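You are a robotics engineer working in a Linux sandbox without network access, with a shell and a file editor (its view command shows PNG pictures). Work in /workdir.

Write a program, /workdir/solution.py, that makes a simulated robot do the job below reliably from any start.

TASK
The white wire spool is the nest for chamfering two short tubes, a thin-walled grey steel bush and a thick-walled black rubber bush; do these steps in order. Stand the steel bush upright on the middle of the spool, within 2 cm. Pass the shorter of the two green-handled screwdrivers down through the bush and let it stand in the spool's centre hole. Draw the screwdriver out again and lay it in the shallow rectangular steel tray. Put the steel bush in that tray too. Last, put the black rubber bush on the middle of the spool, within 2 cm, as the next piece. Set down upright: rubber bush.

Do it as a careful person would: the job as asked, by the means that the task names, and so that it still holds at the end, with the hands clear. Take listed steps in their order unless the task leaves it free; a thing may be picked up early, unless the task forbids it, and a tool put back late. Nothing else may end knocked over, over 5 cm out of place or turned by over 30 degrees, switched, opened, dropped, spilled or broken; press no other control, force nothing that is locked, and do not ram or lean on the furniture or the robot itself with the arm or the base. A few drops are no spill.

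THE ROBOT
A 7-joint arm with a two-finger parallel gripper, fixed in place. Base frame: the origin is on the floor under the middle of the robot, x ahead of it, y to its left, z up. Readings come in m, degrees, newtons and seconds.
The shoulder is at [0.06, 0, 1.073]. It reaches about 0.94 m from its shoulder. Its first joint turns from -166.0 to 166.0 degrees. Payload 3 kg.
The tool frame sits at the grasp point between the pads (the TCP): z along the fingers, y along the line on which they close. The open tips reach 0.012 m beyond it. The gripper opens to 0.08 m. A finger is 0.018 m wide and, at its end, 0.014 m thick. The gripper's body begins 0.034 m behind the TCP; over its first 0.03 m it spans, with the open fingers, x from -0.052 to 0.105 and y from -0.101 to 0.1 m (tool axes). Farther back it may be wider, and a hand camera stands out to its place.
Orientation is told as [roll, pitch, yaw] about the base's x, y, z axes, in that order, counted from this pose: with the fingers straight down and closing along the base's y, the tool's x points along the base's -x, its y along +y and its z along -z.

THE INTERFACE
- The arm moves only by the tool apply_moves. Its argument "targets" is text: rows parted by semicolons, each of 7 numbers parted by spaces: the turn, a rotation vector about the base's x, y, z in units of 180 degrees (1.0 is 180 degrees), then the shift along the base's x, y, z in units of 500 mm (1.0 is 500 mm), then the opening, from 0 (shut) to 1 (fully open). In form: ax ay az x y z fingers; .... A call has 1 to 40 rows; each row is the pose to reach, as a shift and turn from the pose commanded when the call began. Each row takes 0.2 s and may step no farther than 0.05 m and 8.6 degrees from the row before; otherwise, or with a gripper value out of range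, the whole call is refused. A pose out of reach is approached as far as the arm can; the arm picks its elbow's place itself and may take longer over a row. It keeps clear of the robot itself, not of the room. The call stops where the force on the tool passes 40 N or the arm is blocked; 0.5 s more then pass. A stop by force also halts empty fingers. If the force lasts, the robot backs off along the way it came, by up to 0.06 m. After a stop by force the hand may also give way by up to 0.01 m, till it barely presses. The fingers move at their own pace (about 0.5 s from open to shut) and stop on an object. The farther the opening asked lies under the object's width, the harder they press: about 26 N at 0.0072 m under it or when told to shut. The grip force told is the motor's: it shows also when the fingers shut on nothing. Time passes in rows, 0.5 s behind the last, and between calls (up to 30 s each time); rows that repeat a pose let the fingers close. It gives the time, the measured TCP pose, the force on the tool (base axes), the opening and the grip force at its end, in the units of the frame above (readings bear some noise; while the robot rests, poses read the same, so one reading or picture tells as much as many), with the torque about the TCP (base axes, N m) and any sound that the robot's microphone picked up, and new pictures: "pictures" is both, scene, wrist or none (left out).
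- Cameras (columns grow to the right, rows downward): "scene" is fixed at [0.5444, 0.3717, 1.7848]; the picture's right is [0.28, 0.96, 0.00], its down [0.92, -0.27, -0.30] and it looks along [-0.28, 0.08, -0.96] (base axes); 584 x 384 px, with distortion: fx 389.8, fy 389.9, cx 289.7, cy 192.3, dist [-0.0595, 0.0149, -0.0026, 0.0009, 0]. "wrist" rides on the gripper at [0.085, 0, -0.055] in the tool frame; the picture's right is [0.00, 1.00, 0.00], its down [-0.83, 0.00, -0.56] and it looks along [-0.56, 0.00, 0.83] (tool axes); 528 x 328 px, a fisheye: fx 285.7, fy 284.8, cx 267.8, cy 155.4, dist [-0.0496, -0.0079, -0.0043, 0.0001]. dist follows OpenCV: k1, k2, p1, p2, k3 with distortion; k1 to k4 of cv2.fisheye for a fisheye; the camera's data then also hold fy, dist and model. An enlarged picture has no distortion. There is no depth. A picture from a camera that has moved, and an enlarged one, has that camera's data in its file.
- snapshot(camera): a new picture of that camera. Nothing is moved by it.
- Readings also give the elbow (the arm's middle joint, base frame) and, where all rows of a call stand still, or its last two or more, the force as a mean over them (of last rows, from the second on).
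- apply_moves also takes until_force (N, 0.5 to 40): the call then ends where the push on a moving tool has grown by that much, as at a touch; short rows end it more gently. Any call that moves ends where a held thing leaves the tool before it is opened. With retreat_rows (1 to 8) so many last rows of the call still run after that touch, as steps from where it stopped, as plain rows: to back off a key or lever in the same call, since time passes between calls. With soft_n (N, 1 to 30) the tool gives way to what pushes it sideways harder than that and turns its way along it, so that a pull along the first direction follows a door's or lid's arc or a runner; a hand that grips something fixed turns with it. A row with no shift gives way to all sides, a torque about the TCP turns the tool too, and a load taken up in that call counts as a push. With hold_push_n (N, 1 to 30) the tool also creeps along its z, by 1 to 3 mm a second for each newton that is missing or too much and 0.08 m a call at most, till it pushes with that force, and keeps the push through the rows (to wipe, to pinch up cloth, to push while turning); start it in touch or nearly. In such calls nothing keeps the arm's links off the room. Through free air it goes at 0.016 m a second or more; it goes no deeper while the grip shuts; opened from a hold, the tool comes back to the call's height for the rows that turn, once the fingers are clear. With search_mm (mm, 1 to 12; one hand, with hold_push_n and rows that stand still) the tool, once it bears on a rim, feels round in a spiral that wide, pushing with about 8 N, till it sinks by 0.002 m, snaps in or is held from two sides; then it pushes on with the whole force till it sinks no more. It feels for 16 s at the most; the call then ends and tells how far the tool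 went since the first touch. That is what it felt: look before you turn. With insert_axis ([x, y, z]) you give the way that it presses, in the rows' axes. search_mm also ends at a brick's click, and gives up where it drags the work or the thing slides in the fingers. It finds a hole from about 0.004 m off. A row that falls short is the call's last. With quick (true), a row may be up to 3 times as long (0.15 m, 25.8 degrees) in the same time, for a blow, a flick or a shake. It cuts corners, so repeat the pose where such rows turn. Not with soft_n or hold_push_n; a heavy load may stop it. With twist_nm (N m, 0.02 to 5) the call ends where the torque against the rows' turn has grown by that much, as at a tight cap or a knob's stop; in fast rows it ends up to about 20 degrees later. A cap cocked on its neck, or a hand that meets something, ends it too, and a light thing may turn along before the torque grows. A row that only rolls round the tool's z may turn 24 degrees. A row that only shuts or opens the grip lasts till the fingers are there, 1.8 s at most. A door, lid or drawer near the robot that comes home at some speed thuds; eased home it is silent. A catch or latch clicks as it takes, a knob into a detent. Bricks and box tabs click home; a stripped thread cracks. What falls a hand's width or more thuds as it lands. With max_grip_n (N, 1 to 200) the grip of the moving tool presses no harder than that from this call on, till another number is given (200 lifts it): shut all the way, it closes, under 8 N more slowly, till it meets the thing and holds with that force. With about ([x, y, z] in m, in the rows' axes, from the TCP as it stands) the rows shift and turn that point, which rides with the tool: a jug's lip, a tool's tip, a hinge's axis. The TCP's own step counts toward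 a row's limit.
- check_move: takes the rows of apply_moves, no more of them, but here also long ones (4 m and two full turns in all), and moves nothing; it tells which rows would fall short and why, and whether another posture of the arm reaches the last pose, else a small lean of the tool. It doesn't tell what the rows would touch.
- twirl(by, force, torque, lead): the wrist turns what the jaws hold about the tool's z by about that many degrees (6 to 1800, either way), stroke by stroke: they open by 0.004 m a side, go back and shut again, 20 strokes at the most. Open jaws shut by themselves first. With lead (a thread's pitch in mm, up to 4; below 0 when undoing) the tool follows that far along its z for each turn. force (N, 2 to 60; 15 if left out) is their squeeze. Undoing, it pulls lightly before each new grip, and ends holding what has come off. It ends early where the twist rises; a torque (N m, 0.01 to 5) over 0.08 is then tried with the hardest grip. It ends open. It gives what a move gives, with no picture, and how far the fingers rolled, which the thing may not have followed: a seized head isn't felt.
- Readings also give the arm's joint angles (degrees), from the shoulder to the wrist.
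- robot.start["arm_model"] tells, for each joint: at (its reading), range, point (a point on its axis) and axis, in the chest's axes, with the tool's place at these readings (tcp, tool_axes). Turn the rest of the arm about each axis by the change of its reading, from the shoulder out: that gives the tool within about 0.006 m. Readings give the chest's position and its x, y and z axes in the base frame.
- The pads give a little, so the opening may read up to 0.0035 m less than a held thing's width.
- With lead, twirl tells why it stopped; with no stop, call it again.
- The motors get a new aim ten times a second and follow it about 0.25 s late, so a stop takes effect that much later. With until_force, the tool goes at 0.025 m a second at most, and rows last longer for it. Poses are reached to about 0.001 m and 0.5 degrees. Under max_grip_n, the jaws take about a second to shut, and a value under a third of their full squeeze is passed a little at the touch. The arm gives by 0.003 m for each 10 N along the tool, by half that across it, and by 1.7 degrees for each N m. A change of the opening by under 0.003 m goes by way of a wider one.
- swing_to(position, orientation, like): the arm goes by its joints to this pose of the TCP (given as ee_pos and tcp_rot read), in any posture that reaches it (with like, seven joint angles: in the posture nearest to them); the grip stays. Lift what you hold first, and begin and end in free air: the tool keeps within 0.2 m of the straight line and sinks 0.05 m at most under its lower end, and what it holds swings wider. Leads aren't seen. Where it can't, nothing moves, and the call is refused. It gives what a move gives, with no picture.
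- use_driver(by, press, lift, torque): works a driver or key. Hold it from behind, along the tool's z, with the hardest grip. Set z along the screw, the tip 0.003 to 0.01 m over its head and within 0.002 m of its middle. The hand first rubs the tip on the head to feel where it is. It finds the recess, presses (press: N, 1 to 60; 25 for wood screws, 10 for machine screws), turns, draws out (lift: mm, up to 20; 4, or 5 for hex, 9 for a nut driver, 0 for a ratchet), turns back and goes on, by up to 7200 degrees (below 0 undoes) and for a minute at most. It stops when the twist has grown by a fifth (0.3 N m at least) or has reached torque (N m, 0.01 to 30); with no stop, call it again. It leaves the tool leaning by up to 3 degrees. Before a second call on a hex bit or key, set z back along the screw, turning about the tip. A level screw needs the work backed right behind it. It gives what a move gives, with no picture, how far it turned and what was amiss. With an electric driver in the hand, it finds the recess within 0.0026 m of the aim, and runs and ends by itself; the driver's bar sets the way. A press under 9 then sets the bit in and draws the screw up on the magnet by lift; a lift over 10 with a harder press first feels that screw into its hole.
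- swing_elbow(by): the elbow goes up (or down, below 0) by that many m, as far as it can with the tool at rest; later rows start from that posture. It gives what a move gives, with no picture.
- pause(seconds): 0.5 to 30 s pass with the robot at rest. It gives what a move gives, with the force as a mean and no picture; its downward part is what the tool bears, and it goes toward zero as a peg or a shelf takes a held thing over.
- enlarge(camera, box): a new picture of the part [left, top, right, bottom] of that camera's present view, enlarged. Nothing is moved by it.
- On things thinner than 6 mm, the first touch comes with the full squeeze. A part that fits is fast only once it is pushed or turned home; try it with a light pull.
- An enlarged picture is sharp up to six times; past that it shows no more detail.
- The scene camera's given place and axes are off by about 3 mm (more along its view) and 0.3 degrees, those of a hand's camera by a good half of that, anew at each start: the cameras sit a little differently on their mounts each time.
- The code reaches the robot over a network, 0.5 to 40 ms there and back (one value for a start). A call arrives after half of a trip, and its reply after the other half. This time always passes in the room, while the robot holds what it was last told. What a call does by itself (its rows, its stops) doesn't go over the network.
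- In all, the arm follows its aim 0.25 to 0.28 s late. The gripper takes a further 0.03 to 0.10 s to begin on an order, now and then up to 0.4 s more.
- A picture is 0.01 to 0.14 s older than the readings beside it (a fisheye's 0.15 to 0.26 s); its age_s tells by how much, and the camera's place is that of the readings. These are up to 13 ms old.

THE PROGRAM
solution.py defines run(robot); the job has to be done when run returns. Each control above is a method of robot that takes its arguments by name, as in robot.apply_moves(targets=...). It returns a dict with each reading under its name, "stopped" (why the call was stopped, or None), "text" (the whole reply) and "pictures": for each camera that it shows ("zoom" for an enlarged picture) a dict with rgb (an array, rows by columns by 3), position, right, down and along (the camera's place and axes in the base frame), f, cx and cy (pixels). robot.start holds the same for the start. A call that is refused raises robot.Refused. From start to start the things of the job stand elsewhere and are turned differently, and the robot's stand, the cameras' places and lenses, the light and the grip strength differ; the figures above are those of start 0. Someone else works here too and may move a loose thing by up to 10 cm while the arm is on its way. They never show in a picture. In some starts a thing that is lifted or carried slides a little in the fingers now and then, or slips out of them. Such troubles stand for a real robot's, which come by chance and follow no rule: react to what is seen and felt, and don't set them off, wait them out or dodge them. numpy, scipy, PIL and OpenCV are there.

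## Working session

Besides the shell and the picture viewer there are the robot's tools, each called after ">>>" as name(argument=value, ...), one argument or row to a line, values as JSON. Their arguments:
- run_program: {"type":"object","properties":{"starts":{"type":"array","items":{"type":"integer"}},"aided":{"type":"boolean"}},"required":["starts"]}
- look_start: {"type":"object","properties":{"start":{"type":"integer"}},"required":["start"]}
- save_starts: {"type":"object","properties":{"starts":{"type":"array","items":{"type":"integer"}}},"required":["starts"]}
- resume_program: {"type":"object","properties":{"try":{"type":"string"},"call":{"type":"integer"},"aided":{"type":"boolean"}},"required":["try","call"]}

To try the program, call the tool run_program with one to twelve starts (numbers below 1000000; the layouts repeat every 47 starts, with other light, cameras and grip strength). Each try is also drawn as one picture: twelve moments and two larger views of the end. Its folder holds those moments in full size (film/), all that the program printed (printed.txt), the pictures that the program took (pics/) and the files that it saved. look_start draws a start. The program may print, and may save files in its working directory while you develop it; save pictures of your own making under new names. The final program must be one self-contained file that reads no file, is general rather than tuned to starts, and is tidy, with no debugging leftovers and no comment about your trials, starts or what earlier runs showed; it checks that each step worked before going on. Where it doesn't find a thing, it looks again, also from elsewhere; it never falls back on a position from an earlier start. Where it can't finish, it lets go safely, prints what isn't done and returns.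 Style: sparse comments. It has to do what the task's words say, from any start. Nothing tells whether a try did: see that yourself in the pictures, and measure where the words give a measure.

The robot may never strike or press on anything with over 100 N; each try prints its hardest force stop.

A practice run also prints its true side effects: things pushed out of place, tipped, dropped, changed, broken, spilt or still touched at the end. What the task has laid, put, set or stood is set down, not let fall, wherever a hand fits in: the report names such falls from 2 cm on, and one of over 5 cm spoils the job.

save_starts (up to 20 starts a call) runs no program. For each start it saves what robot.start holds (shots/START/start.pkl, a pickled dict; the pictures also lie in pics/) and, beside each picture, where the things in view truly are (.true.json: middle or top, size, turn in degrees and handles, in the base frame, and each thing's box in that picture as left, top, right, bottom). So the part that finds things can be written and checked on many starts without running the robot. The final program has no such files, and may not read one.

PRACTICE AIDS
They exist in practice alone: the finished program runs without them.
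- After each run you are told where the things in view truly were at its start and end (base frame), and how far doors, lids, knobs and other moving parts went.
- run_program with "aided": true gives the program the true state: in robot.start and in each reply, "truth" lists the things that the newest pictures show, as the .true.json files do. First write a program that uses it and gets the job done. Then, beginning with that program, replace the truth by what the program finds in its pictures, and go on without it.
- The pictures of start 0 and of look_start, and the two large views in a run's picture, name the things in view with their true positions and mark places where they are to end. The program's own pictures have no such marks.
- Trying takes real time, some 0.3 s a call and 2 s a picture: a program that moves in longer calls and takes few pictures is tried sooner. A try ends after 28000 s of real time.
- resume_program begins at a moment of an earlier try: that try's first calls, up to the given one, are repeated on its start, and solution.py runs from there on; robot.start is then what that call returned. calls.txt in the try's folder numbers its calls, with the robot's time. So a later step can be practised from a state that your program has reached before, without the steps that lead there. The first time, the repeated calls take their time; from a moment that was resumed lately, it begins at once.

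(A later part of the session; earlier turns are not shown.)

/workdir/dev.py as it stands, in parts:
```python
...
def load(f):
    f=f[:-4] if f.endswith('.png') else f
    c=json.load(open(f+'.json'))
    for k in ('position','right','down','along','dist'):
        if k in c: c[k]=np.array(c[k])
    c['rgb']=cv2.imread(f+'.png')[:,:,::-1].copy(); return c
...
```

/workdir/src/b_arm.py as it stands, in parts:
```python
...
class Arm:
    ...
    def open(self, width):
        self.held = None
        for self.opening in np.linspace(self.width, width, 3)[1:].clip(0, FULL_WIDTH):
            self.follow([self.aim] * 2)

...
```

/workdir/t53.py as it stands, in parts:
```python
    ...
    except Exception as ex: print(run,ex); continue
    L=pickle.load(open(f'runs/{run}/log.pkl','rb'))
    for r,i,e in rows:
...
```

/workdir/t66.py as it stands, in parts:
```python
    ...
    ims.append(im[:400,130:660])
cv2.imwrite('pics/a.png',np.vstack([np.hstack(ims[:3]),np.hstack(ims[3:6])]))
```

>>> run_program(
  starts=[7,3,12],
  aided=true,
)

```text
start 7: the program ran to its end; ended at 463 s after 341 calls; force stops 0; side effects: none; picture: runs/042_start7/film.png
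truly, at the start (base frame, m): steel bush middle [0.141, 0.788, 0.77], turned 64.0 degrees; winding wire spool middle [0.376, 0.506, 0.787], turned -29.0 degrees; short screwdriver middle [0.185, 0.536, 0.77], turned -34.0 degrees; parts tray top [0.557, 0.615, 0.764], turned 99.0 degrees; hard rubber bush middle [0.566, 0.358, 0.773], turned -155.0 degrees
truly, at the end (base frame, m): steel bush middle [0.141, 0.788, 0.77], turned 64.0 degrees; winding wire spool middle [0.376, 0.506, 0.787], turned -29.0 degrees; short screwdriver middle [0.185, 0.536, 0.77], turned -34.0 degrees; parts tray top [0.557, 0.615, 0.764], turned 99.0 degrees; hard rubber bush middle [0.378, 0.505, 0.828], turned 130.0 degrees; winding wire middle [0.267, 0.504, 0.763]; parts tray middle [0.557, 0.615, 0.772], turned 99.0 degrees
truly, parts that move: combination pliers handle turns from 0 (shut) to 32 (open) degrees: 0 at the start, 0 to 0 on the way, 0 at the end
case 0.078 -35 nested True in 92 s shifts 1 detours 0 tilt 0
case 0.086 30 nested True in 77 s shifts 1 detours 0 tilt 0
case 0.075 65 nested True in 53 s shifts 0 detours 0 tilt 0

start 3: the program ran to its end; ended at 575 s after 412 calls; force stops 0; side effects: none; picture: runs/042_start3/film.png
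truly, at the start (base frame, m): steel bush middle [0.572, 0.555, 0.77], turned 160.0 degrees; winding wire spool middle [0.45, 0.02, 0.788], turned 64.0 degrees; short screwdriver middle [0.444, 0.49, 0.77], turned -23.0 degrees; parts tray top [0.774, 0.077, 0.764], turned -83.0 degrees; hard rubber bush middle [0.621, 0.048, 0.773], turned 1.0 degrees
truly, at the end (base frame, m): steel bush middle [0.572, 0.555, 0.77], turned 160.0 degrees; winding wire spool middle [0.449, 0.021, 0.788], turned 65.0 degrees; short screwdriver middle [0.444, 0.49, 0.77], turned -23.0 degrees; parts tray top [0.774, 0.077, 0.764], turned -83.0 degrees; hard rubber bush middle [0.448, 0.015, 0.829], turned -90.0 degrees; winding wire middle [0.498, -0.015, 0.767]; parts tray middle [0.774, 0.077, 0.772], turned -83.0 degrees; plastic tub middle [0.8, -0.11, 0.803], turned 90.0 degrees
case 0.078 -35 nested True in 121 s shifts 1 detours 1 tilt 1
case 0.074 0 nested True in 87 s shifts 1 detours 0 tilt 1
case 0.075 65 nested True in 97 s shifts 1 detours 0 tilt 1

start 12: the program ran to its end; ended at 612 s after 481 calls; force stops 0; side effects: spare bushes tipped; picture: runs/042_start12/film.png
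truly, at the start (base frame, m): steel bush middle [0.247, 0.579, 0.77], turned -50.0 degrees; winding wire spool middle [0.32, 0.424, 0.787], turned 1.0 degrees; short screwdriver middle [0.211, 0.677, 0.77], turned -24.0 degrees; parts tray top [0.602, 0.58, 0.764], turned -35.0 degrees; hard rubber bush middle [0.544, 0.381, 0.773], turned -120.0 degrees; winding wire middle [0.239, 0.357, 0.757]
truly, at the end (base frame, m): steel bush middle [0.247, 0.579, 0.77], turned -50.0 degrees; winding wire spool middle [0.32, 0.423, 0.787], turned 1.0 degrees; short screwdriver middle [0.211, 0.677, 0.77], turned -24.0 degrees; hard rubber bush middle [0.317, 0.426, 0.828], turned -158.0 degrees; winding wire middle [0.24, 0.357, 0.757]; parts tray middle [0.602, 0.58, 0.772], turned -35.0 degrees
truly, parts that move: combination pliers handle turns from 0 (shut) to 32 (open) degrees: 0 at the start, 0 to 0 on the way, 0 at the end
case 0.075 45 nested True in 78 s shifts 1 detours 0 tilt 0
case 0.075 65 nested True in 93 s shifts 1 detours 0 tilt 180
case 0.074 0 nested True in 167 s shifts 1 detours 1 tilt 180
```

```bash
cd /workdir && grep -E "TUCK|CASE|RELOCATE|DRAG|best_drag|find rubber|pinched|slipped|trying|put |pick |grip |let_go" runs/042_start12/log.txt | sed -E 's/array\(//g; s/ +/ /g' | cut -c1-160
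```

```text
 28.2 pick rubber on_bench (39s)
 33.1 find rubber #7 True [0.543 0.381 0.773] [0. 0. 1.] [-1. 0.2 0. ] tilt 0 [0.76, 0.786]
 37.5 find rubber #8 True [0.543 0.382 0.773] [0. 0. 1.] [-1.2 0.8 0. ] tilt 0 [0.76, 0.786]
 43.9 grip 0.0258 [ 2.475 -0. 5.576] [-0.419 0. -0.908]
 45.6 put on_bench None (64s)
 66.0 let_go (100s)
 73.8 find rubber #12 True [0.549 0.332 0.773] [ 0.87 -0.5 -0. ] [1. 1.4 0. ] tilt 90 [0.76, 0.786]
 76.2 find rubber #18 False 
 83.8 find rubber #20 True [0.547 0.332 0.773] [ 0.87 -0.5 -0. ] [-0.8 1.4 0. ] tilt 90 [0.76, 0.786]
 83.8 TUCK 0.075 45 cost 0.0 0.5
 99.8 pinched 0.0383
 116.2 CASE 0.075 45
 119.2 pick rubber on_spool (171s)
 127.3 find rubber #23 True [0.391 0.401 0.773] [ 0.42 -0.91 -0. ] [-0.8 1.2 0. ] tilt 90 [0.76, 0.786]
 127.3 best_drag ([ 0.015, -0.026, 0. ]), np.float64(0.44999999999999996)) False hindrance 35.0
 149.7 RELOCATE [ 0.015 -0.026 0. ] [0.406 0.374 0.778]
 158.7 find rubber #26 True [0.447 0.378 0.773] [ 0.54 -0.84 -0. ] [-1. 1.2 0. ] tilt 90 [0.76, 0.786]
 161.0 find rubber #28 True [0.447 0.378 0.773] [ 0.54 -0.84 -0. ] [-0.6 1.2 0. ] tilt 90 [0.76, 0.786]
 163.2 find rubber #29 True [0.447 0.378 0.773] [ 0.53 -0.85 -0. ] [-0.8 1.4 0. ] tilt 90 [0.76, 0.786]
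 169.5 grip 0.0289 [-0.436 -0. 1. ] [1. 0. 0.]
 171.2 put on_spool spool (236s)
 186.9 let_go (261s)
 194.0 find rubber #34 True [0.316 0.427 0.828] [0. 0. 1.] [-0.5 2.8 0. ] tilt 0 [0.815, 0.841]
 194.0 pick rubber on_bench (274s)
 197.0 find rubber #36 True [0.317 0.427 0.828] [0. 0. 1.] [-0. 2.7 0. ] tilt 0 [0.815, 0.841]
 200.1 find rubber #38 True [0.317 0.426 0.828] [0. 0. 1.] [0.2 2.1 0. ] tilt 0 [0.815, 0.841]
 207.5 grip 0.0279 [-5.828 0. 5.622] [ 0.708 -0. -0.706]
 209.2 put on_bench None (296s)
 214.7 recover the rubber bush slipped out of the fingers (304s)
the rubber bush slipped out of the fingers; trying again
 220.0 find rubber #46 False 
 227.0 find rubber #54 False 
 232.5 find rubber #57 True [0.519 0.349 0.773] [-0.62 0.79 0. ] [-1.4 1.1 0. ] tilt 90 [0.753, 0.792]
 234.6 find rubber #59 True [0.518 0.349 0.773] [-0.62 0.79 0. ] [-1.6 1.1 0. ] tilt 90 [0.753, 0.792]
 236.9 find rubber #61 True [0.518 0.349 0.773] [-0.62 0.79 0. ] [-1.6 1.3 0. ] tilt 90 [0.753, 0.792]
 236.9 TUCK 0.075 65 cost 0.1 0.2
 254.8 pinched 0.0316
 270.0 CASE 0.075 65
 271.9 pick rubber on_spool (390s)
 278.1 find rubber #70 True [0.399 0.457 0.773] [-0.14 0.99 0. ] [1. 2.9 0. ] tilt 90 [0.753, 0.792]
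 278.1 best_drag ([-0.01 , 0.059, 0. ]), np.float64(0.9227191514546786)) False hindrance 34.4
 300.7 RELOCATE [-0.01 0.059 0. ] [0.388 0.516 0.777]
 308.4 find rubber #77 False 
 313.9 find rubber #84 False 
 321.4 find rubber #88 True [0.385 0.516 0.773] [0.97 0.22 0. ] [0. 0.3 0. ] tilt 90 [0.753, 0.792]
 324.1 find rubber #90 True [0.385 0.517 0.773] [0.97 0.22 0. ] [-0.4 0.7 0. ] tilt 90 [0.753, 0.792]
 327.2 find rubber #91 True [0.385 0.517 0.773] [0.97 0.22 0. ] [0.2 0.7 0. ] tilt 90 [0.753, 0.792]
 336.4 grip 0.0290 [-1.578 0. 0.108] [ 1. 0. -0.005]
 338.2 put on_spool spool (496s)
 355.8 let_go (527s)
 362.8 find rubber #96 True [0.327 0.421 0.828] [0. 0. 1.] [0.3 2.3 0. ] tilt 180 [0.815, 0.841]
 362.8 pick rubber on_bench (539s)
 367.4 find rubber #98 True [0.328 0.421 0.828] [0. 0. 1.] [0.6 2.3 0. ] tilt 180 [0.815, 0.841]
 371.4 find rubber #100 True [0.328 0.421 0.828] [0. 0. 1.] [0.6 1.7 0. ] tilt 180 [0.815, 0.841]
 379.1 grip 0.0279 [-4.695 -0. 4.639] [ 0.706 0. -0.708]
 380.9 put on_bench None (565s)
 395.1 let_go (588s)
 402.8 find rubber #103 True [0.34 0.679 0.773] [ 1. -0.02 0. ] [-0.5 -0.3 0. ] tilt 90 [0.76, 0.786]
 404.4 find rubber #105 True [0.341 0.679 0.773] [ 1. -0.02 0. ] [-0.3 -0.1 0. ] tilt 90 [0.76, 0.786]
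 404.4 TUCK 0.074 0 cost 0.8 0.2
 416.0 pinched 0.0259
 441.2 CASE 0.074 0
 442.9 pick rubber on_spool (673s)
 450.5 find rubber #108 True [0.39 0.452 0.773] [-0.34 0.94 0. ] [-0.8 0.7 0. ] tilt 90 [0.76, 0.786]
 450.5 best_drag ([ 0.046, -0.039, 0. ]), np.float64(1.042069263306319)) False hindrance 58.5
 476.2 RELOCATE [ 0.046 -0.039 0. ] [0.437 0.414 0.779]
 487.0 find rubber #111 True [0.438 0.417 0.773] [-0.26 0.97 0. ] [-0.8 1.5 0. ] tilt 90 [0.76, 0.786]
 489.8 find rubber #113 True [0.439 0.417 0.773] [-0.26 0.97 0. ] [-0.4 1.7 0. ] tilt 90 [0.76, 0.786]
 500.2 find rubber #115 True [0.44 0.415 0.773] [-0.26 0.97 0. ] [0.8 0.1 0. ] tilt 90 [0.76, 0.786]
 508.9 grip 0.0294 [-3.517 -0. 4.619] [0.819 0. 0.574]
 510.6 put on_bench None (763s)
 520.6 let_go (779s)
 528.6 find rubber #118 True [0.552 0.342 0.773] [-0.48 0.87 0. ] [0.7 0.3 0. ] tilt 90 [0.76, 0.786]
 528.6 pick rubber on_spool (789s)
 532.6 find rubber #120 True [0.551 0.342 0.773] [-0.5 0.87 0. ] [0.3 0.3 0. ] tilt 90 [0.76, 0.786]
 535.3 find rubber #121 True [0.551 0.342 0.773] [-0.48 0.87 0. ] [-0.1 0.1 0. ] tilt 90 [0.76, 0.786]
 543.7 grip 0.0291 [-0.188 -0. 0.902] [ 1. 0. -0.004]
 545.5 put on_spool spool (810s)
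 559.6 let_go (833s)
 566.8 find rubber #126 True [0.308 0.429 0.828] [-0.97 -0.22 -0. ] [0.6 2.3 0. ] tilt 90 [0.808, 0.847]
 566.8 pick rubber on_spool (845s)
 572.0 find rubber #128 True [0.307 0.429 0.828] [-0.97 -0.22 -0. ] [0.4 1.5 0. ] tilt 90 [0.808, 0.847]
 575.0 find rubber #129 True [0.308 0.428 0.828] [-0.97 -0.22 -0. ] [0.8 1.1 0. ] tilt 90 [0.808, 0.847]
 581.6 grip 0.0292 [-1.095 -0. 1.393] [ 1. -0. 0.005]
 583.3 put on_spool spool (865s)
 600.6 let_go (894s)
 607.7 find rubber #134 True [0.317 0.429 0.828] [0. 0. 1.] [0.4 3.1 0. ] tilt 180 [0.815, 0.841]
Not done: put the steel bush in the tray.
```

```bash
cd /workdir && for r in 042_start7 042_start3; do echo == $r; grep -E "TUCK|CASE|RELOCATE|DRAG|best_drag|find rubber|pinched|slipped|trying|put |STOP" runs/$r/log.txt | awk '/CASE/{p=1} /TUCK/{p=0} p' | sed -E 's/array\(//g; s/ +/ /g' | cut -c1-150; done
```

```text
== 042_start7
 97.6 CASE 0.078 -35
 108.7 find rubber #28 True [0.308 0.533 0.773] [0.85 0.53 0. ] [ 0.6 0.1 -1. ] tilt 94 [0.753, 0.794]
 114.1 best_drag ([-0.056, 0.021, 0. ]), np.float64(1.0036511106776014)) False hindrance 49.5
 136.3 RELOCATE [-0.056 0.021 0. ] [0.25 0.553 0.777]
 147.9 find rubber #32 True [0.25 0.553 0.773] [0.86 0.52 0. ] [1.2 0.1 0. ] tilt 90 [0.753, 0.792]
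 151.4 find rubber #34 True [0.25 0.553 0.773] [0.85 0.53 0. ] [ 1. -0.3 0. ] tilt 90 [0.753, 0.792]
 158.4 find rubber #36 True [0.25 0.553 0.773] [0.86 0.52 0. ] [1.2 0.3 0. ] tilt 90 [0.753, 0.792]
 167.3 put on_spool spool (244s)
 182.1 STOP stopped in row 4: the force on the tool changed by [0.3805, 0.5051, 0.8441] [0.5, -0.7, -0.3] 0.029
 189.2 find rubber #41 True [0.375 0.509 0.828] [0. 0. 1.] [-0.8 0.6 0. ] tilt 0 [0.815, 0.841]
 192.8 find rubber #43 True [0.375 0.509 0.828] [0. 0. 1.] [-0.7 0.9 0. ] tilt 0 [0.815, 0.841]
 196.6 find rubber #45 True [0.376 0.509 0.828] [0. 0. 1.] [-0.5 1.1 0. ] tilt 0 [0.815, 0.841]
 205.5 put on_bench None (304s)
 219.7 STOP stopped in row 9: the force on the tool changed by [0.5726, 0.3929, 0.7809] [0.3, 0.9, -0.5] 0.0262
 227.2 find rubber #48 True [0.576 0.399 0.773] [ 0.87 -0.48 -0. ] [0.3 0.2 0. ] tilt 90 [0.753, 0.792]
 228.6 find rubber #50 True [0.576 0.399 0.773] [ 0.87 -0.48 -0. ] [0.3 0. 0. ] tilt 90 [0.753, 0.792]
 257.6 CASE 0.086 30
 265.6 find rubber #53 True [0.334 0.583 0.773] [-0.53 -0.85 -0. ] [0.7 1. 0. ] tilt 90 [0.753, 0.792]
 269.6 best_drag ([0.015, 0.026, 0. ]), np.float64(0.45261220528575696)) False hindrance 22.3
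 290.9 RELOCATE [0.015 0.026 0. ] [0.35 0.61 0.778]
 298.6 find rubber #57 True [0.351 0.609 0.773] [-0.54 -0.84 -0. ] [0.7 1.4 0. ] tilt 90 [0.753, 0.792]
 301.3 find rubber #58 True [0.35 0.609 0.773] [-0.53 -0.85 -0. ] [0.3 1.2 0. ] tilt 90 [0.753, 0.792]
 311.1 put on_spool spool (438s)
 327.1 STOP stopped in row 10: the force on the tool changed b [0.3758, 0.5078, 0.8336] [0.0, 0.9, 0.0] 0.0286
 334.2 find rubber #63 True [0.375 0.507 0.828] [0. 0. 1.] [-0.8 0.4 0. ] tilt 0 [0.815, 0.841]
 337.6 find rubber #65 True [0.375 0.508 0.828] [0. 0. 1.] [-0.5 0.6 0. ] tilt 0 [0.815, 0.841]
 340.7 find rubber #67 True [0.375 0.508 0.828] [0. 0. 1.] [-0.5 0.6 0. ] tilt 0 [0.815, 0.841]
 350.7 put on_bench None (499s)
 362.3 STOP stopped in row 9: the force on the tool changed by [0.5716, 0.3891, 0.7803] [1.0, -0.8, -0.4] 0.0292
 369.6 find rubber #70 True [0.572 0.392 0.773] [ 0.88 -0.47 -0. ] [0.3 0.5 0. ] tilt 90 [0.753, 0.792]
 371.1 find rubber #72 True [0.572 0.392 0.773] [ 0.89 -0.45 -0. ] [0.5 0.5 0. ] tilt 90 [0.753, 0.792]
 405.8 CASE 0.075 65
 415.4 find rubber #75 True [0.339 0.573 0.773] [-0.07 1. 0. ] [1.2 0.9 0. ] tilt 90 [0.753, 0.792]
 427.5 find rubber #78 True [0.339 0.573 0.773] [-0.03 1. 0. ] [0.6 0.6 0. ] tilt 90 [0.753, 0.792]
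 436.6 put on_spool spool (610s)
 449.9 STOP stopped in row 10: the force on the tool changed b [0.3777, 0.5062, 0.8348] [0.6, 0.7, -1.0] 0.0282
 458.4 find rubber #81 True [0.378 0.505 0.828] [0. 0. 1.] [0.4 0.3 0. ] tilt 0 [0.815, 0.841]
Not done: put the steel bush in the tray.
== 042_start3
 109.7 CASE 0.078 -35
 118.3 find rubber #17 True [ 0.523 -0.007 0.773] [-0.81 -0.59 -0. ] [-1.2 -1. 0. ] tilt 90 [0.753, 0.792]
 122.1 best_drag ([0.023, 0.019, 0. ]), np.float64(0.616369607660913)) False hindrance 46.6
 144.3 RELOCATE [0.023 0.019 0. ] [0.546 0.012 0.778]
 152.9 find rubber #21 True [0.545 0.012 0.773] [-0.8 -0.6 -0. ] [-1. -0.4 0. ] tilt 90 [0.753, 0.792]
 162.0 find rubber #24 True [0.546 0.012 0.773] [-0.8 -0.6 -0. ] [-0.4 -0. 0. ] tilt 90 [0.753, 0.792]
 173.0 put on_bench None (246s)
 183.6 STOP stopped in row 11: the force on the tool changed b [0.6172, -0.1417, 0.7762] [-0.6, 0.0, 1.0] 0.0297
 189.9 find rubber #27 True [ 0.617 -0.141 0.773] [-0.02 -1. -0. ] [-0.1 -0.7 0. ] tilt 90 [0.753, 0.792]
 193.2 find rubber #29 True [ 0.617 -0.141 0.773] [-0. -1. -0.] [-0.1 -0.5 0. ] tilt 90 [0.753, 0.792]
 195.6 find rubber #30 True [ 0.617 -0.142 0.773] [-0.02 -1. -0. ] [ 0.1 -1.5 0. ] tilt 90 [0.753, 0.792]
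 206.4 put on_spool spool (294s)
 223.2 STOP stopped in row 6: the force on the tool changed by [0.4466, 0.0192, 0.8389] [0.8, 0.3, 0.5] 0.0288
 230.3 find rubber #35 True [0.45 0.021 0.828] [0. 0. 1.] [ 0.4 0.1 -1. ] tilt 1 [0.815, 0.842]
 234.4 find rubber #37 True [0.451 0.021 0.828] [0. 0. 1.] [ 0.8 0.1 -1. ] tilt 1 [0.815, 0.842]
 238.1 find rubber #39 True [0.451 0.021 0.828] [0. 0. 1.] [ 0.6 -0.3 -1. ] tilt 1 [0.815, 0.842]
 248.3 put on_bench None (362s)
 264.0 STOP stopped in row 10: the force on the tool changed b [0.5016, 0.272, 0.7771] [-0.1, -1.1, 1.4] 0.0295
 272.0 find rubber #42 True [0.501 0.273 0.773] [ 0.86 -0.52 -0. ] [-0.3 -1. 0. ] tilt 90 [0.753, 0.792]
 273.3 find rubber #44 True [0.501 0.273 0.773] [ 0.87 -0.5 -0. ] [-0.1 -0.8 0. ] tilt 90 [0.753, 0.792]
 309.9 CASE 0.074 0
 318.6 find rubber #47 True [ 0.462 -0.055 0.773] [-0.98 -0.19 -0. ] [-0.5 -0.6 0. ] tilt 90 [0.753, 0.792]
 318.6 best_drag ([ 0.056, -0.021, 0. ]), np.float64(1.0274392162952664)) False hindrance 53.5
 343.9 STOP stopped in row 4: the force on the tool changed by [0.5199, -0.0746, 0.7767] [-0.3, -1.3, 0.4] 0.0259
 346.2 RELOCATE [ 0.056 -0.021 0. ] [ 0.52 -0.075 0.777]
 356.9 find rubber #50 True [ 0.52 -0.076 0.773] [-0.96 -0.28 -0. ] [-0.3 -0. 0. ] tilt 90 [0.753, 0.792]
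 360.1 find rubber #52 True [ 0.52 -0.076 0.773] [-0.96 -0.28 -0. ] [-0.3 -0. 0. ] tilt 90 [0.753, 0.792]
 363.9 find rubber #53 True [ 0.52 -0.077 0.773] [-0.96 -0.28 -0. ] [-0.3 -0.8 0. ] tilt 90 [0.753, 0.792]
 373.9 put on_spool spool (548s)
 389.8 STOP stopped in row 10: the force on the tool changed b [0.4477, 0.0214, 0.8356] [1.4, -0.1, 0.5] 0.0284
 396.9 find rubber #58 True [0.448 0.023 0.828] [0. 0. 1.] [-0.6 0.6 -1. ] tilt 1 [0.815, 0.842]
 401.4 find rubber #60 True [0.449 0.023 0.828] [0. 0. 1.] [-0.1 0.7 -1. ] tilt 1 [0.815, 0.842]
 405.8 find rubber #62 True [0.449 0.023 0.828] [0. 0. 1.] [ 0.1 0.7 -1. ] tilt 1 [0.815, 0.842]
 415.1 put on_bench None (612s)
 429.0 STOP stopped in row 10: the force on the tool changed b [0.4983, 0.2744, 0.7812] [0.1, 0.5, 0.3] 0.027
 437.0 find rubber #65 True [0.497 0.271 0.773] [ 0.87 -0.5 -0. ] [-0.2 -1.5 0. ] tilt 90 [0.753, 0.792]
 438.6 find rubber #67 True [0.497 0.271 0.773] [ 0.87 -0.5 -0. ] [-0.2 -1.5 0. ] tilt 90 [0.753, 0.792]
 472.6 CASE 0.075 65
 483.2 find rubber #70 True [0.525 0.019 0.773] [ 0.91 -0.41 -0. ] [-0.1 -1. 0. ] tilt 90 [0.753, 0.792]
 487.5 best_drag ([0.028, 0.01 , 0. ]), np.float64(0.44999999999999996)) False hindrance 8.5
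 511.6 STOP stopped in row 4: the force on the tool changed by [0.5534, 0.0284, 0.7769] [-1.2, -0.2, -0.3] 0.0383
 513.7 RELOCATE [0.028 0.01 0. ] [0.553 0.028 0.777]
 525.8 find rubber #74 True [0.553 0.027 0.773] [ 0.91 -0.41 -0. ] [-1.1 -1. 0. ] tilt 90 [0.753, 0.792]
 533.7 find rubber #76 True [0.554 0.027 0.773] [ 0.92 -0.39 -0. ] [-0.5 -1. 0. ] tilt 90 [0.753, 0.792]
 543.8 put on_spool spool (773s)
 562.8 STOP stopped in row 4: the force on the tool changed by [0.4454, 0.0198, 0.8441] [0.5, 0.3, -0.3] 0.0287
 569.8 find rubber #81 True [0.448 0.015 0.828] [0. 0. 1.] [ 0.3 0.5 -1. ] tilt 1 [0.815, 0.842]
Not done: put the steel bush in the tray.
```

```bash
cd /workdir && sed -E 's/array\(//g; s/ +/ /g' runs/042_start12/log.txt | awk '$1+0>=116 && $1+0<=162 || $1+0>=270 && $1+0<=328' | cut -c1-150; cat > v1.py <<'EOF'
import sys,pickle,cv2,numpy as np
run=sys.argv[1]; L=pickle.load(open(f'runs/{run}/log.pkl','rb')); ims=[]
for i in map(int,sys.argv[2:]):
    im=cv2.imdecode(L[i]['cam']['rgb'],1)[...,::-1]; s=min(528/im.shape[1],328/im.shape[0]); im=cv2.resize(im,None,fx=s,fy=s)
    t=np.zeros((328,528,3),np.uint8); t[:im.shape[0],:im.shape[1]]=im; t=(255*(t/255)**.75).astype(np.uint8)
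    cv2.putText(t,'#%d'%i,(3,14),0,.5,(0,255,255),1); ims.append(t)
    print(i,[(x.get('turn'),x.get('tilt'),{k:v for k,v in x.items() if k not in('name','box')}) for x in L[i]['truth'] if x['name']=='hard rubber bush'][:1])
while len(ims)%3: ims.append(np.zeros((328,528,3),np.uint8))
cv2.imwrite('pics/a.png',np.vstack([np.hstack(ims[i:i+3]) for i in range(0,len(ims),3)]))
EOF
python v1.py 042_start12 22 23 26 63 64 70 71 78 88 | cut -c1-330
```

```text
 116.2 CASE 0.075 45
 116.2 look spool (166s)
 119.2 find_spool ['0.90', '-0.38', '-0.39']
 119.2 find spool #21 True [0.321 0.425 0.815] [0.7 0.6] tilt 0 [0.76, 0.815]
 119.2 pick rubber on_spool (171s)
 119.2 grasp cost 38.59
 119.2 look rubber (172s)
 127.3 bush #23 0.45 rubber lying [0.391 0.401 0.773]
 127.3 find rubber #23 True [0.391 0.401 0.773] [ 0.42 -0.91 -0. ] [-0.8 1.2 0. ] tilt 90 [0.76, 0.786]
 127.3 grasp cost 42.66
 127.3 best_drag ([ 0.015, -0.026, 0. ]), np.float64(0.44999999999999996)) False hindrance 35.0
 141.3 lower False -0.5 mm above end
 147.4 lower False 0.1 mm above end
 149.7 RELOCATE [ 0.015 -0.026 0. ] [0.406 0.374 0.778]
 152.2 grasp cost 42.66
 152.2 look rubber (210s)
 158.7 bush #25 0.07 steel lying [0.372 0.418 0.776]
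 158.7 bush #26 0.64 rubber lying [0.447 0.378 0.773]
 158.7 find rubber #26 True [0.447 0.378 0.773] [ 0.54 -0.84 -0. ] [-1. 1.2 0. ] tilt 90 [0.76, 0.786]
 161.0 bush #28 0.60 rubber lying [0.447 0.378 0.773]
 161.0 find rubber #28 True [0.447 0.378 0.773] [ 0.54 -0.84 -0. ] [-0.6 1.2 0. ] tilt 90 [0.76, 0.786]
 161.0 grasp cost 3.94
 270.0 CASE 0.075 65
 270.0 look spool (386s)
 271.9 find_spool ['0.91', '0.18', '-0.30']
 271.9 find spool #62 True [0.321 0.425 0.815] [0.8 2.3] tilt 0 [0.76, 0.815]
 271.9 pick rubber on_spool (390s)
 271.9 grasp cost 11.53
 271.9 look rubber (391s)
 278.1 bush #64 0.27 steel lying [0.401 0.457 0.776]
 278.1 topshows 0.26
 278.1 bush #65 0.28 steel lying [0.401 0.457 0.776]
 278.1 bush #66 0.21 steel lying [0.286 0.372 0.831]
 278.1 bush #67 -0.04 steel up [0.41 0.425 0.77 ]
 278.1 bush #68 0.05 steel lying [0.306 0.308 0.776]
 278.1 bush #69 0.15 steel up [0.493 0.585 0.774]
 278.1 bush #70 0.10 steel lying [0.486 0.581 0.776]
 278.1 find rubber #70 True [0.399 0.457 0.773] [-0.14 0.99 0. ] [1. 2.9 0. ] tilt 90 [0.753, 0.792]
 278.1 grasp cost 40.45
 278.1 best_drag ([-0.01 , 0.059, 0. ]), np.float64(0.9227191514546786)) False hindrance 34.4
 291.3 lower False -0.1 mm above end
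 298.4 lower False -0.1 mm above end
 300.7 RELOCATE [-0.01 0.059 0. ] [0.388 0.516 0.777]
 303.2 grasp cost 40.45
 303.2 look rubber (435s)
 308.4 bush #72 -0.12 steel up [0.389 0.456 0.77 ]
 308.4 bush #73 0.26 steel up [0.386 0.516 0.77 ]
 308.4 bush #74 0.06 steel lying [0.507 0.547 0.776]
 308.4 bush #75 0.08 steel up [0.363 0.429 0.77 ]
 308.4 bush #76 0.07 steel lying [0.328 0.423 0.831]
 308.4 bush #77 0.07 steel up [0.353 0.453 0.774]
 308.4 find rubber #77 False 
 313.9 bush #79 -0.12 steel lying [0.381 0.469 0.776]
 313.9 bush #80 0.26 steel lying [0.389 0.511 0.776]
 313.9 bush #81 0.04 steel lying [0.346 0.38 0.776]
 313.9 bush #82 0.12 steel up [0.484 0.562 0.77 ]
 313.9 bush #83 0.08 steel up [0.361 0.414 0.774]
 313.9 bush #83 0.07 steel lying [0.33 0.409 0.831]
 313.9 bush #84 0.08 steel up [0.534 0.527 0.77 ]
 313.9 find rubber #84 False 
 321.4 bush #86 -0.16 steel up [0.403 0.448 0.77 ]
 321.4 bush #87 0.74 steel up [0.248 0.579 0.77 ]
 321.4 topshows 0.74
 321.4 bush #88 0.63 rubber lying [0.385 0.516 0.773]
 321.4 find rubber #88 True [0.385 0.516 0.773] [0.97 0.22 0. ] [0. 0.3 0. ] tilt 90 [0.753, 0.792]
 324.1 bush #90 0.64 rubber lying [0.385 0.517 0.773]
 324.1 find rubber #90 True [0.385 0.517 0.773] [0.97 0.22 0. ] [-0.4 0.7 0. ] tilt 90 [0.753, 0.792]
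 324.1 grasp cost 4.74
 327.2 bush #91 0.51 rubber lying [0.385 0.517 0.773]
 327.2 find rubber #91 True [0.385 0.517 0.773] [0.97 0.22 0. ] [0.2 0.7 0. ] tilt 90 [0.753, 0.792]
22 [(None, 90, {'centre': [0.392, 0.4, 0.773], 'size': [0.03, 0.026, 0.026], 'yaw': 25.0, 'tilt': 90, 'foot_top_z': [0.76, 0.786]})]
23 [(None, 90, {'centre': [0.392, 0.4, 0.773], 'size': [0.03, 0.026, 0.026], 'yaw': 25.0, 'tilt': 90, 'foot_top_z': [0.76, 0.786]})]
26 [(None, 90, {'centre': [0.448, 0.377, 0.773], 'size': [0.03, 0.026, 0.026], 'yaw': 32.0, 'tilt': 90, 'foot_top_z': [0.76, 0.786]})]
63 [(None, 90, {'centre': [0.398, 0.454, 0.773], 'size': [0.03, 0.026, 0.026], 'yaw': -82.0, 'tilt': 90, 'foot_top_z': [0.753, 0.792]})]
64 [(None, 90, {'centre': [0.398, 0.454, 0.773], 'size': [0.03, 0.026, 0.026], 'yaw': -82.0, 'tilt': 90, 'foot_top_z': [0.753, 0.792]})]
70 [(None, 90, {'centre': [0.398, 0.454, 0.773], 'size': [0.03, 0.026, 0.026], 'yaw': -82.0, 'tilt': 90, 'foot_top_z': [0.753, 0.792]})]
71 [(None, 90, {'centre': [0.385, 0.516, 0.773], 'size': [0.03, 0.026, 0.026], 'yaw': -77.0, 'tilt': 90, 'foot_top_z': [0.753, 0.792]})]
78 [(None, 90, {'centre': [0.385, 0.516, 0.773], 'size': [0.03, 0.026, 0.026], 'yaw': -77.0, 'tilt': 90, 'foot_top_z': [0.753, 0.792]})]
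88 [(None, 90, {'centre': [0.385, 0.516, 0.773], 'size': [0.03, 0.026, 0.026], 'yaw': -77.0, 'tilt': 90, 'foot_top_z': [0.753, 0.792]})]
```

View /workdir/pics/a.png

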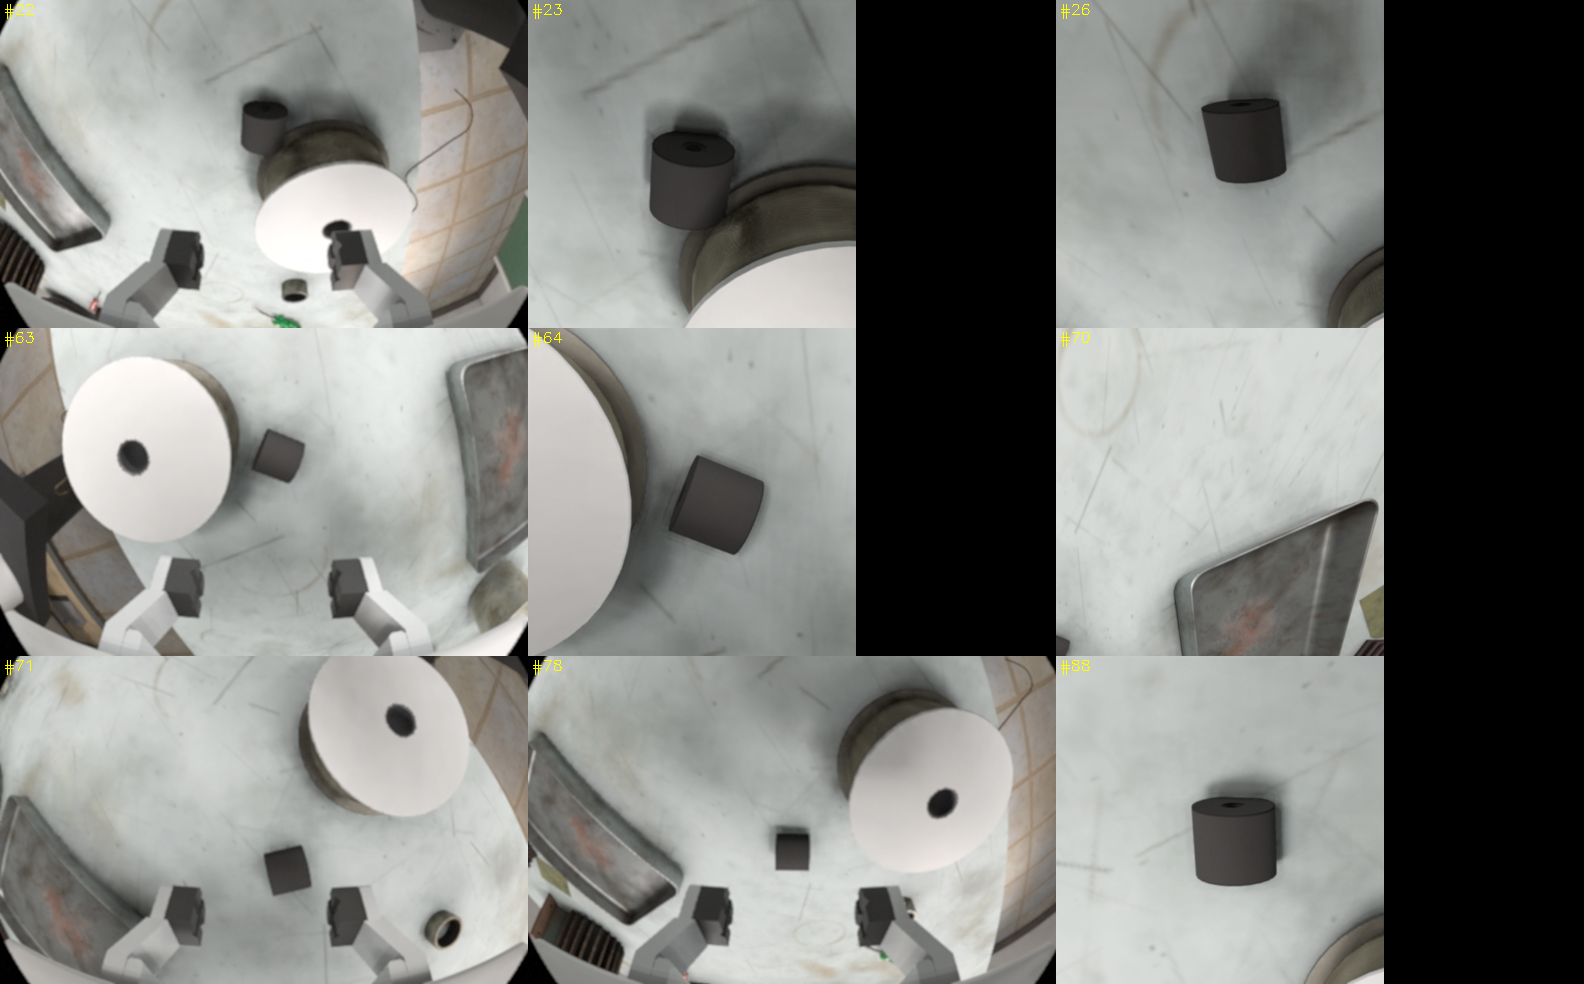

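```bash
cd /workdir && grep -n "^def \|^class " src/c_vision.py && sed -n '/^def bush_spots/,$p' src/c_vision.py
```

```text
3:def sample(image, uv):
11:def disc(radius):
16:def edge_field(image, sigma):
26:class View:
126:class TopView:
160:def circle(radius, count=48):
166:def climb(score, start, steps, rounds):
179:def spool_fit(view, centres, sigma):
185:def spool_score(view, centre):
195:def find_spool(view, centre, half):
208:def spool_height(view, centre):
218:def tray_outline(angles, inset):
228:def tray_fit(view, x, sigma, least_seen=0.75):
238:def rows_around(point, angle, reach, count, turn):
243:def find_tray(view, centre, half):
259:def find_bench_edge(view, shoulder):
276:def bush_outline(tube, centres, axes, eye):
309:def bush_fit(view, tube, centres, axes, sigma):
315:def resting_bush(tube, x, floor):
322:def fit_bush(view, tube, point, floor, lying):
337:def bush_score(view, tube, thing):
352:def end_rings(tube, centre, toward, radii, count):
358:def facing_end(view, thing):
362:def rubber_shows(view, thing):
371:def best_bush(view, point, floor):
382:def top_shows(view, centre, toward):
396:def bush_spots(view, centre, half, floor, count, allowed):
408:def find_strands(view, centre):
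def bush_spots(view, centre, half, floor, count, allowed):
    """Places on one level where something small stands out."""
    top = TopView(view, at_height(centre, floor + 0.015), half + 0.04, 0.002)
    shade = top.log.mean(2)
    dark = np.clip(top.blur(shade, 0.025) - top.blur(shade, 0.007), -0.2, 0.4)
    strength = np.linalg.norm(top.field, axis=2)
    alone = top.blur(strength, 0.012) - top.blur(strength, 0.035)
    score = (top.response(*circle(0.015)) + dark + 1.5 * alone) * top.clear * allowed(top.points)
    cells = top.peaks(score * (level_distance(top.points, centre) < half), count, 0.025)
    return [(value, point, floor) for value, point in zip(score[cells], top.points[cells])]


def find_strands(view, centre):
    """Points on thin dark lines around the centre, such as the spool's loose wire, and a little past their ends."""
    top = TopView(view, centre, 0.05, 0.0007)
    shown = view.sees(top.points)
    ridges = cv2.morphologyEx(top.log[..., 2], cv2.MORPH_BLACKHAT, disc(0.0025 / top.cell)) > 0.3
    labels, _ = ndimage.label(ridges & shown, np.ones((3, 3)))
    in_the_open = labels[ndimage.distance_transform_edt(shown) * top.cell > 0.002]
    lines = [k + 1 for k, box in enumerate(ndimage.find_objects(labels))
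             if k + 1 in in_the_open and np.hypot(*labels[box].shape) * top.cell > 0.007]
    cells = tuple(np.argwhere(np.isin(labels, lines))[::5].T)
    across = cv2.GaussianBlur(edge_field(top.log, 1.0) * shown[..., None], (0, 0), 0.002 / top.cell)[cells]
    along = heading(bearing(across) / 2 + 90)
    return (top.points[cells] + np.linspace(-0.01, 0.01, 5)[:, None, None] * along).reshape(-1, 3)
```

```bash
cd /workdir && cat lib.py; sed -n 1,110p src/c_vision.py
```

```text
import glob,pickle,json,time,sys
from tr import *
from mont import mont
exec(''.join(open(f'/workdir/src/{f}.py').read() for f in ('a_head','b_arm','c_vision','c2_driver','c3_map','d_job')))
np.set_printoptions(precision=3,suppress=True,linewidth=200)
TN={'spool':'winding wire spool','tray':'parts tray','steel':'steel bush','rubber':'hard rubber bush','driver':'short screwdriver'}
def tc(T,n):
    t=T[TN[n]]
    return np.array(t.get('centre',t.get('top')))
class FakeRobot:
    def __init__(s,st): s.start=st
ST0=start(0)
def scene_view(st):
    arm=Arm(FakeRobot(st)); e=Eyes.__new__(Eyes); e.arm=arm
    return e.masked('scene',st['pictures']['scene']),arm
def logs(run):
    return pickle.load(open(glob.glob(f'/workdir/runs/{run}*/log.pkl')[0],'rb'))
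def true_of(e,n):
    t=[t for t in e['truth'] if t['name']==TN[n]]
    return t[-1] if t else None
def rgb(e): return cv2.imdecode(e['cam']['rgb'],1)
def entry_view(e):
    arm=Arm(FakeRobot(ST0)); arm.pose=Pose(e['p'],e['R']); arm.joints=e['joints']; arm.width=e['width']; arm.held=e['held']; arm.in_hand=Thing(*e['in_hand']) if e['held'] else None
    ey=Eyes.__new__(Eyes); ey.arm=arm; ey.mount_error=e.get("mount",np.zeros(3))
    return ey.masked(e['camera'],dict(e['cam'],rgb=rgb(e)))
def tile(e,label,size=(396,300)):
    im=rgb(e)[:,:,::-1]; k=min(size[0]/im.shape[1],size[1]/im.shape[0]); im=cv2.resize(im,None,fx=k,fy=k,interpolation=cv2.INTER_AREA)
    o=np.zeros((size[1],size[0],3),np.uint8); o[:im.shape[0],:im.shape[1]]=im[:size[1],:size[0]]
    cv2.putText(o,label,(5,16),0,.5,(0,255,255),1); return o


def sample(image, uv):
    """Bilinear values of the image at the pixels uv; zero outside it."""
    flat = uv.reshape(-1, 2).astype(np.float32)
    padded = np.pad(flat, ((0, -len(flat) % 1024), (0, 0))).reshape(-1, 1024, 2)
    values = cv2.remap(image, padded, None, cv2.INTER_LINEAR)
    return values.reshape(-1, *image.shape[2:])[:len(flat)].reshape(uv.shape[:-1] + image.shape[2:])


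def disc(radius):
    size = 2 * int(round(radius)) + 1
    return cv2.getStructuringElement(cv2.MORPH_ELLIPSE, (size, size))


def edge_field(image, sigma):
    """Edge direction as a doubled angle, of length near one on the crest of a clear edge."""
    smooth = cv2.GaussianBlur(image, (0, 0), sigma)
    gx, gy = (cv2.Sobel(smooth, cv2.CV_32F, *order) / 8 for order in ((1, 0), (0, 1)))
    xx, yy, xy = (gx * gx).mean(2), (gy * gy).mean(2), (gx * gy).mean(2)
    size = 2 * int(sigma + 0.8) + 1
    norm = cv2.dilate(xx + yy, np.ones((size, size), np.uint8)) + (0.045 / (sigma + 0.7)) ** 2
    return np.dstack([(xx - yy) / norm, 2 * xy / norm]).astype(np.float32)


class View:
    """One picture, with its camera's model and the part of it that the robot does not cover."""

    def __init__(self, camera, picture):
        self.camera = camera
        self.rgb = picture['rgb'].astype(np.float32)
        self.eye = np.array(picture['position'], float)
        axes = np.column_stack([picture['right'], picture['down'], picture['along']])
        self.axes = Rotation.from_matrix(axes).as_matrix()
        self.focal = np.array([picture['f'], picture.get('fy', picture['f'])])
        self.middle = np.array([picture['cx'], picture['cy']])
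        self.dist, self.fisheye = picture.get('dist'), picture.get('model') == 'fisheye'
        self.log = np.log(self.rgb + 12)
        self.shade = cv2.GaussianBlur(self.log.mean(2), (0, 0), 0.7)
        self.clear = np.zeros(self.shade.shape, np.float32)
        self.clear[1:-1, 1:-1] = 1
        if self.fisheye:
            rows, columns = np.indices(self.shade.shape)
            self.clear[np.hypot(columns - self.middle[0], rows - self.middle[1]) > 0.96 * self.focal[0]] = 0
        self.fields = {}

    def bend(self, xy):
        if self.dist is None:
            return xy
        d, r2 = self.dist, np.sum(xy * xy, -1, keepdims=True)
        if self.fisheye:
            angle = np.arctan(np.sqrt(r2))
            a2 = angle * angle
            return xy * angle * (1 + a2 * (d[0] + a2 * (d[1] + a2 * (d[2] + a2 * d[3])))) / np.sqrt(r2 + 1e-18)
        r2 = np.minimum(r2, 2.0)
        skew = np.array([d[3], d[2]])
        return xy * (1 + r2 * (d[0] + r2 * (d[1] + r2 * d[4])) + 2 * (xy @ skew)[..., None]) + r2 * skew

    def project(self, points):
        local = (points - self.eye) @ self.axes
        return self.bend(local[..., :2] / np.maximum(local[..., 2:], 1e-4)) * self.focal + self.middle

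    def rays(self, uv):
        goal = (uv - self.middle) / self.focal
        xy = goal.copy()
        for _ in range(25):
            xy += goal - self.bend(xy)
        return unit(np.concatenate([xy, np.ones_like(xy[..., :1])], -1)) @ self.axes.T

    def pixel_size(self, point):
        return np.linalg.norm(point - self.eye) / self.focal[0]

    def frames(self, uv, margin):
        return np.all((uv > margin) & (uv < np.array(self.shade.shape[::-1]) - 1 - margin), -1)

    def sees(self, points):
        return sample(self.clear, self.project(points)) > 0.99

    def cover(self, points):
        """Mark the convex body spanned by the points as blocking the view."""
        ahead = points[(points - self.eye) @ self.axes[:, 2] > 0.01]
        if len(ahead) > 2:
            corners = self.project(ahead).clip(-3000, 3000).round().astype(np.int32)
            cv2.fillConvexPoly(self.clear, cv2.convexHull(corners), 0)

    def without(self, points):
        view = copy(self)
        view.clear = self.clear.copy()
        view.cover(points)
        return view

    def cover_spheres(self, centres, radii):
        for centre, radius in zip(centres, radii):
            self.cover(centre + radius * BALL)

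    def edges(self, sigma):
        sigma = max(0.7, round(sigma * 2) / 2)
        if sigma not in self.fields:
            self.fields[sigma] = edge_field(self.log, sigma)
        return self.fields[sigma]

    def match(self, points, steps, sigma):
        """For short segments (points, steps): how well an edge runs along each, its length, and whether it shows."""
        uv = self.project(points)
        along = (self.project(points + 0.1 * steps) - uv) * 10
        length = np.linalg.norm(along, axis=-1) + 1e-9
        x, y = along[..., 0] / length, along[..., 1] / length
        field = sample(self.edges(sigma), uv)
        return field[..., 0] * (y * y - x * x) - field[..., 1] * 2 * x * y, length, sample(self.clear, uv)
```

```bash
cd /workdir && sed -n '160,178p;276,395p' src/c_vision.py; grep -l "best_bush\|fit_bush" t*.py; ls runs/*/log.pkl | wc -l
```

```text
def circle(radius, count=48):
    """Points on a level circle about the origin, and the steps between them."""
    angles = np.arange(count) * 360 / count
    return radius * heading(angles), radius * 2 * np.pi / count * heading(angles + 90)


def climb(score, start, steps, rounds):
    """Pattern search: `score` rates a batch of parameter rows."""
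    moves = np.stack(np.meshgrid(*[[0, -1, 1]] * len(start)), -1).reshape(-1, len(start)) * np.array(steps)
    best = np.array(start, float)
    for k in range(rounds):
        for _ in range(6):
            i = np.argmax(score(best + moves / 2 ** k))
            best += moves[i] / 2 ** k
            if i == 0:
                break
    return best


def bush_outline(tube, centres, axes, eye):
    """For a batch of poses: segments of the silhouette and of the edges within it, and how open the bore shows."""
    sight = eye - centres
    ahead = np.sum(sight * axes, -1, keepdims=True)
    radial = sight - ahead * axes
    aside = np.linalg.norm(radial, axis=-1, keepdims=True) + 1e-9
    a, u = (axes * np.where(ahead < 0, -1, 1))[:, None], unit(radial)[:, None]
    w = np.cross(a, u)
    near, far = (centres[:, None] + a * side * tube.height / 2 for side in (1, -1))
    limb = np.arccos(np.minimum(1, tube.outer / aside))
    k = np.minimum(0.9, tube.height / (np.abs(ahead) + tube.height / 2))
    crossing = (tube.inner ** 2 * (2 - k) - aside ** 2 * k) / (2 * tube.inner * (1 - k) * aside)
    hidden = np.arccos(np.clip(crossing, -1, 1))

    def arc(centre, radius, start, end, count):
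        span = (end - start) / count + 0 * limb
        angle = (start + span * (np.arange(count) + 0.5))[..., None]
        return (centre + radius * (np.cos(angle) * u + np.sin(angle) * w),
                radius * span[..., None] * (np.cos(angle) * w - np.sin(angle) * u))

    def side_line(angle):
        points = near + tube.outer * (np.cos(angle) * u + np.sin(angle) * w)
        points = points - a * tube.height * np.linspace(0.1, 0.9, 5)[:, None]
        return points, np.broadcast_to(a * tube.height / 5, points.shape)

    silhouette = [arc(near, tube.outer, limb, 2 * np.pi - limb, 20), arc(far, tube.outer, -limb, limb, 14),
                  side_line(limb[..., None]), side_line(-limb[..., None])]
    within = [arc(near, tube.inner, 0, 2 * np.pi, 24), arc(near, tube.outer, -limb, limb, 12),
              arc(far, tube.inner, hidden, 2 * np.pi - hidden, 10)]
    openness = np.clip(3 * (np.abs(ahead) - tube.height / 2) / np.hypot(ahead, aside) - 0.3, 0, 1)[:, 0]
    return *([np.concatenate(part, 1) for part in zip(*parts)] for parts in (silhouette, within)), openness


def bush_fit(view, tube, centres, axes, sigma):
    silhouette, within, openness = bush_outline(tube, centres, axes, view.eye)
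    share = openness * (0.45 if tube.inner > tube.outer / 2 else 0.2)
    return (1 - share) * view.fit(*silhouette, sigma)[0] + share * view.fit(*within, sigma)[0] + 0.1 * (openness - 1)


def resting_bush(tube, x, floor):
    """Centres and axes for rows of (x, y) standing, or of (x, y, bearing) lying."""
    if x.shape[1] == 2:
        return np.c_[x, [floor + tube.height / 2] * len(x)], np.tile(UP, (len(x), 1))
    return np.c_[x[:, :2], [floor + tube.lying_height] * len(x)], heading(x[:, 2])


def fit_bush(view, tube, point, floor, lying):
    def score(x, blur):
        return bush_fit(view, tube, *resting_bush(tube, x, floor), blur / view.pixel_size(point))

    best = np.array([*point[:2], 80.0][:2 + lying])
    for reach, count, turns, blur in ((0.015, 11, np.arange(-80, 90, 20), 0.0018),
                                      (0.0036, 7 if lying else 13, np.arange(-12, 13, 6), 0.0006)):
        ticks = np.linspace(-reach, reach, count)
        grid = best + np.stack(np.meshgrid(*[ticks, ticks, turns][:len(best)]), -1).reshape(-1, len(best))
        best = grid[np.argmax(score(grid, blur))]
    best = climb(lambda x: score(x, 0.0004), best, [0.0004, 0.0004, 2][:len(best)], 2)
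    centres, axes = resting_bush(tube, best[None], floor)
    return Thing(centres[0], axes[0])


def bush_score(view, tube, thing):
    """Edges where the model has them, an outline that is closed all round, and something dark in it."""
    sigma = 0.0005 / view.pixel_size(thing.centre)
    points, steps = (part[0] for part in bush_outline(tube, thing.centre[None], thing.axis[None], view.eye)[0])
    match, length, clear = view.match(points, steps, sigma)
    outward = unit(view.project(points) - view.project(thing.centre))
    weights = length * np.maximum(0, heading(np.arange(0, 360, 45))[:, :2] @ outward.T) ** 4
    sectors = np.sort((weights * clear) @ match / weights.sum(1))
    around, inside = (thing.centre + np.vstack([k * (points - thing.centre) for k in scales])
                      for scales in ((1.5, 1.9), (0.2, 0.45, 0.65, 0.85)))
    dark = np.nan_to_num(view.tone(around, 0.6) - view.tone(inside, 0.1))
    return (0.7 * bush_fit(view, tube, thing.centre[None], thing.axis[None], sigma)[0] + 0.3 * sectors[:3].mean()
            - 0.3 * max(0, 0.7 - dark) - 0.03 * (not upright(thing)))


def end_rings(tube, centre, toward, radii, count):
    """Circles of these radii on the end of a bush that faces `toward`."""
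    ring = Rotation.align_vectors([toward], [UP])[0].apply(circle(1.0, count)[0])
    return centre + toward * tube.height / 2 + np.asarray(radii)[:, None, None] * ring


def facing_end(view, thing):
    return thing.axis * np.sign(thing.axis @ (view.eye - thing.centre))


def rubber_shows(view, thing):
    """Whether the near end is an even face with a small dark bore (near 1) or not (near -1)."""
    toward = facing_end(view, thing)
    face, bore = (end_rings(BUSHES['rubber'], thing.centre, toward, radii, 36)
                  for radii in ((0.007, 0.009, 0.011), (0.001, 0.002, 0.003)))
    contrast = view.tone(face) - view.tone(bore, 0.25) - (view.tone(face, 0.9) - view.tone(face, 0.1))
    return np.nan_to_num(np.clip(contrast, -1, 1)) * min(1, 3 * toward @ unit(view.eye - thing.centre))


def best_bush(view, point, floor):
    """The bush, standing or lying, that best explains what shows at the point: score, name and pose."""
    fits = []
    for name, tube in (*BUSHES.items(), ('steel', STEEL_FOOT)):
        for lying in (False, True):
            thing = fit_bush(view, tube, point, floor, lying)
            bonus = 0.12 * rubber_shows(view, thing) - 0.14 if name == 'rubber' else 0
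            fits.append((bush_score(view, tube, thing) + bonus, name, thing))
    return best_fit(fits)


def top_shows(view, centre, toward):
    """Whether the steel bush's end that faces `toward` is its top (near 1) or its foot (near -1)."""
    tube, step = BUSHES['steel'], 0.00005
    points = end_rings(tube, centre, toward, np.arange(0.0115, 0.0185, step), 180)
    rings = sample(view.log, view.project(points))
    slopes = ndimage.gaussian_filter(rings, (2, 1.5, 0), order=(1, 0, 0), mode='nearest')
    slopes = np.linalg.norm(slopes, axis=2) * view.sees(points)
    crests = slopes * (slopes == ndimage.maximum_filter1d(slopes, 13, axis=0))
    edges = ndimage.gaussian_filter1d(np.tanh(crests / 0.02) ** 2, 2.5, axis=0)
    walls = [round((end.outer - end.inner) / step) for end in (tube, STEEL_FOOT)]
    thin, thick = (np.sum(edges[wall:] * edges[:-wall]) for wall in walls)
    return (thin - thick) / (thin + thick + 2)


t12.py
t13.py
t14.py
t20.py
t25.py
t27.py
t28.py
t31.py
t35.py
t47.py
t48.py
t49.py
t5.py
t6.py
t7.py
118
```

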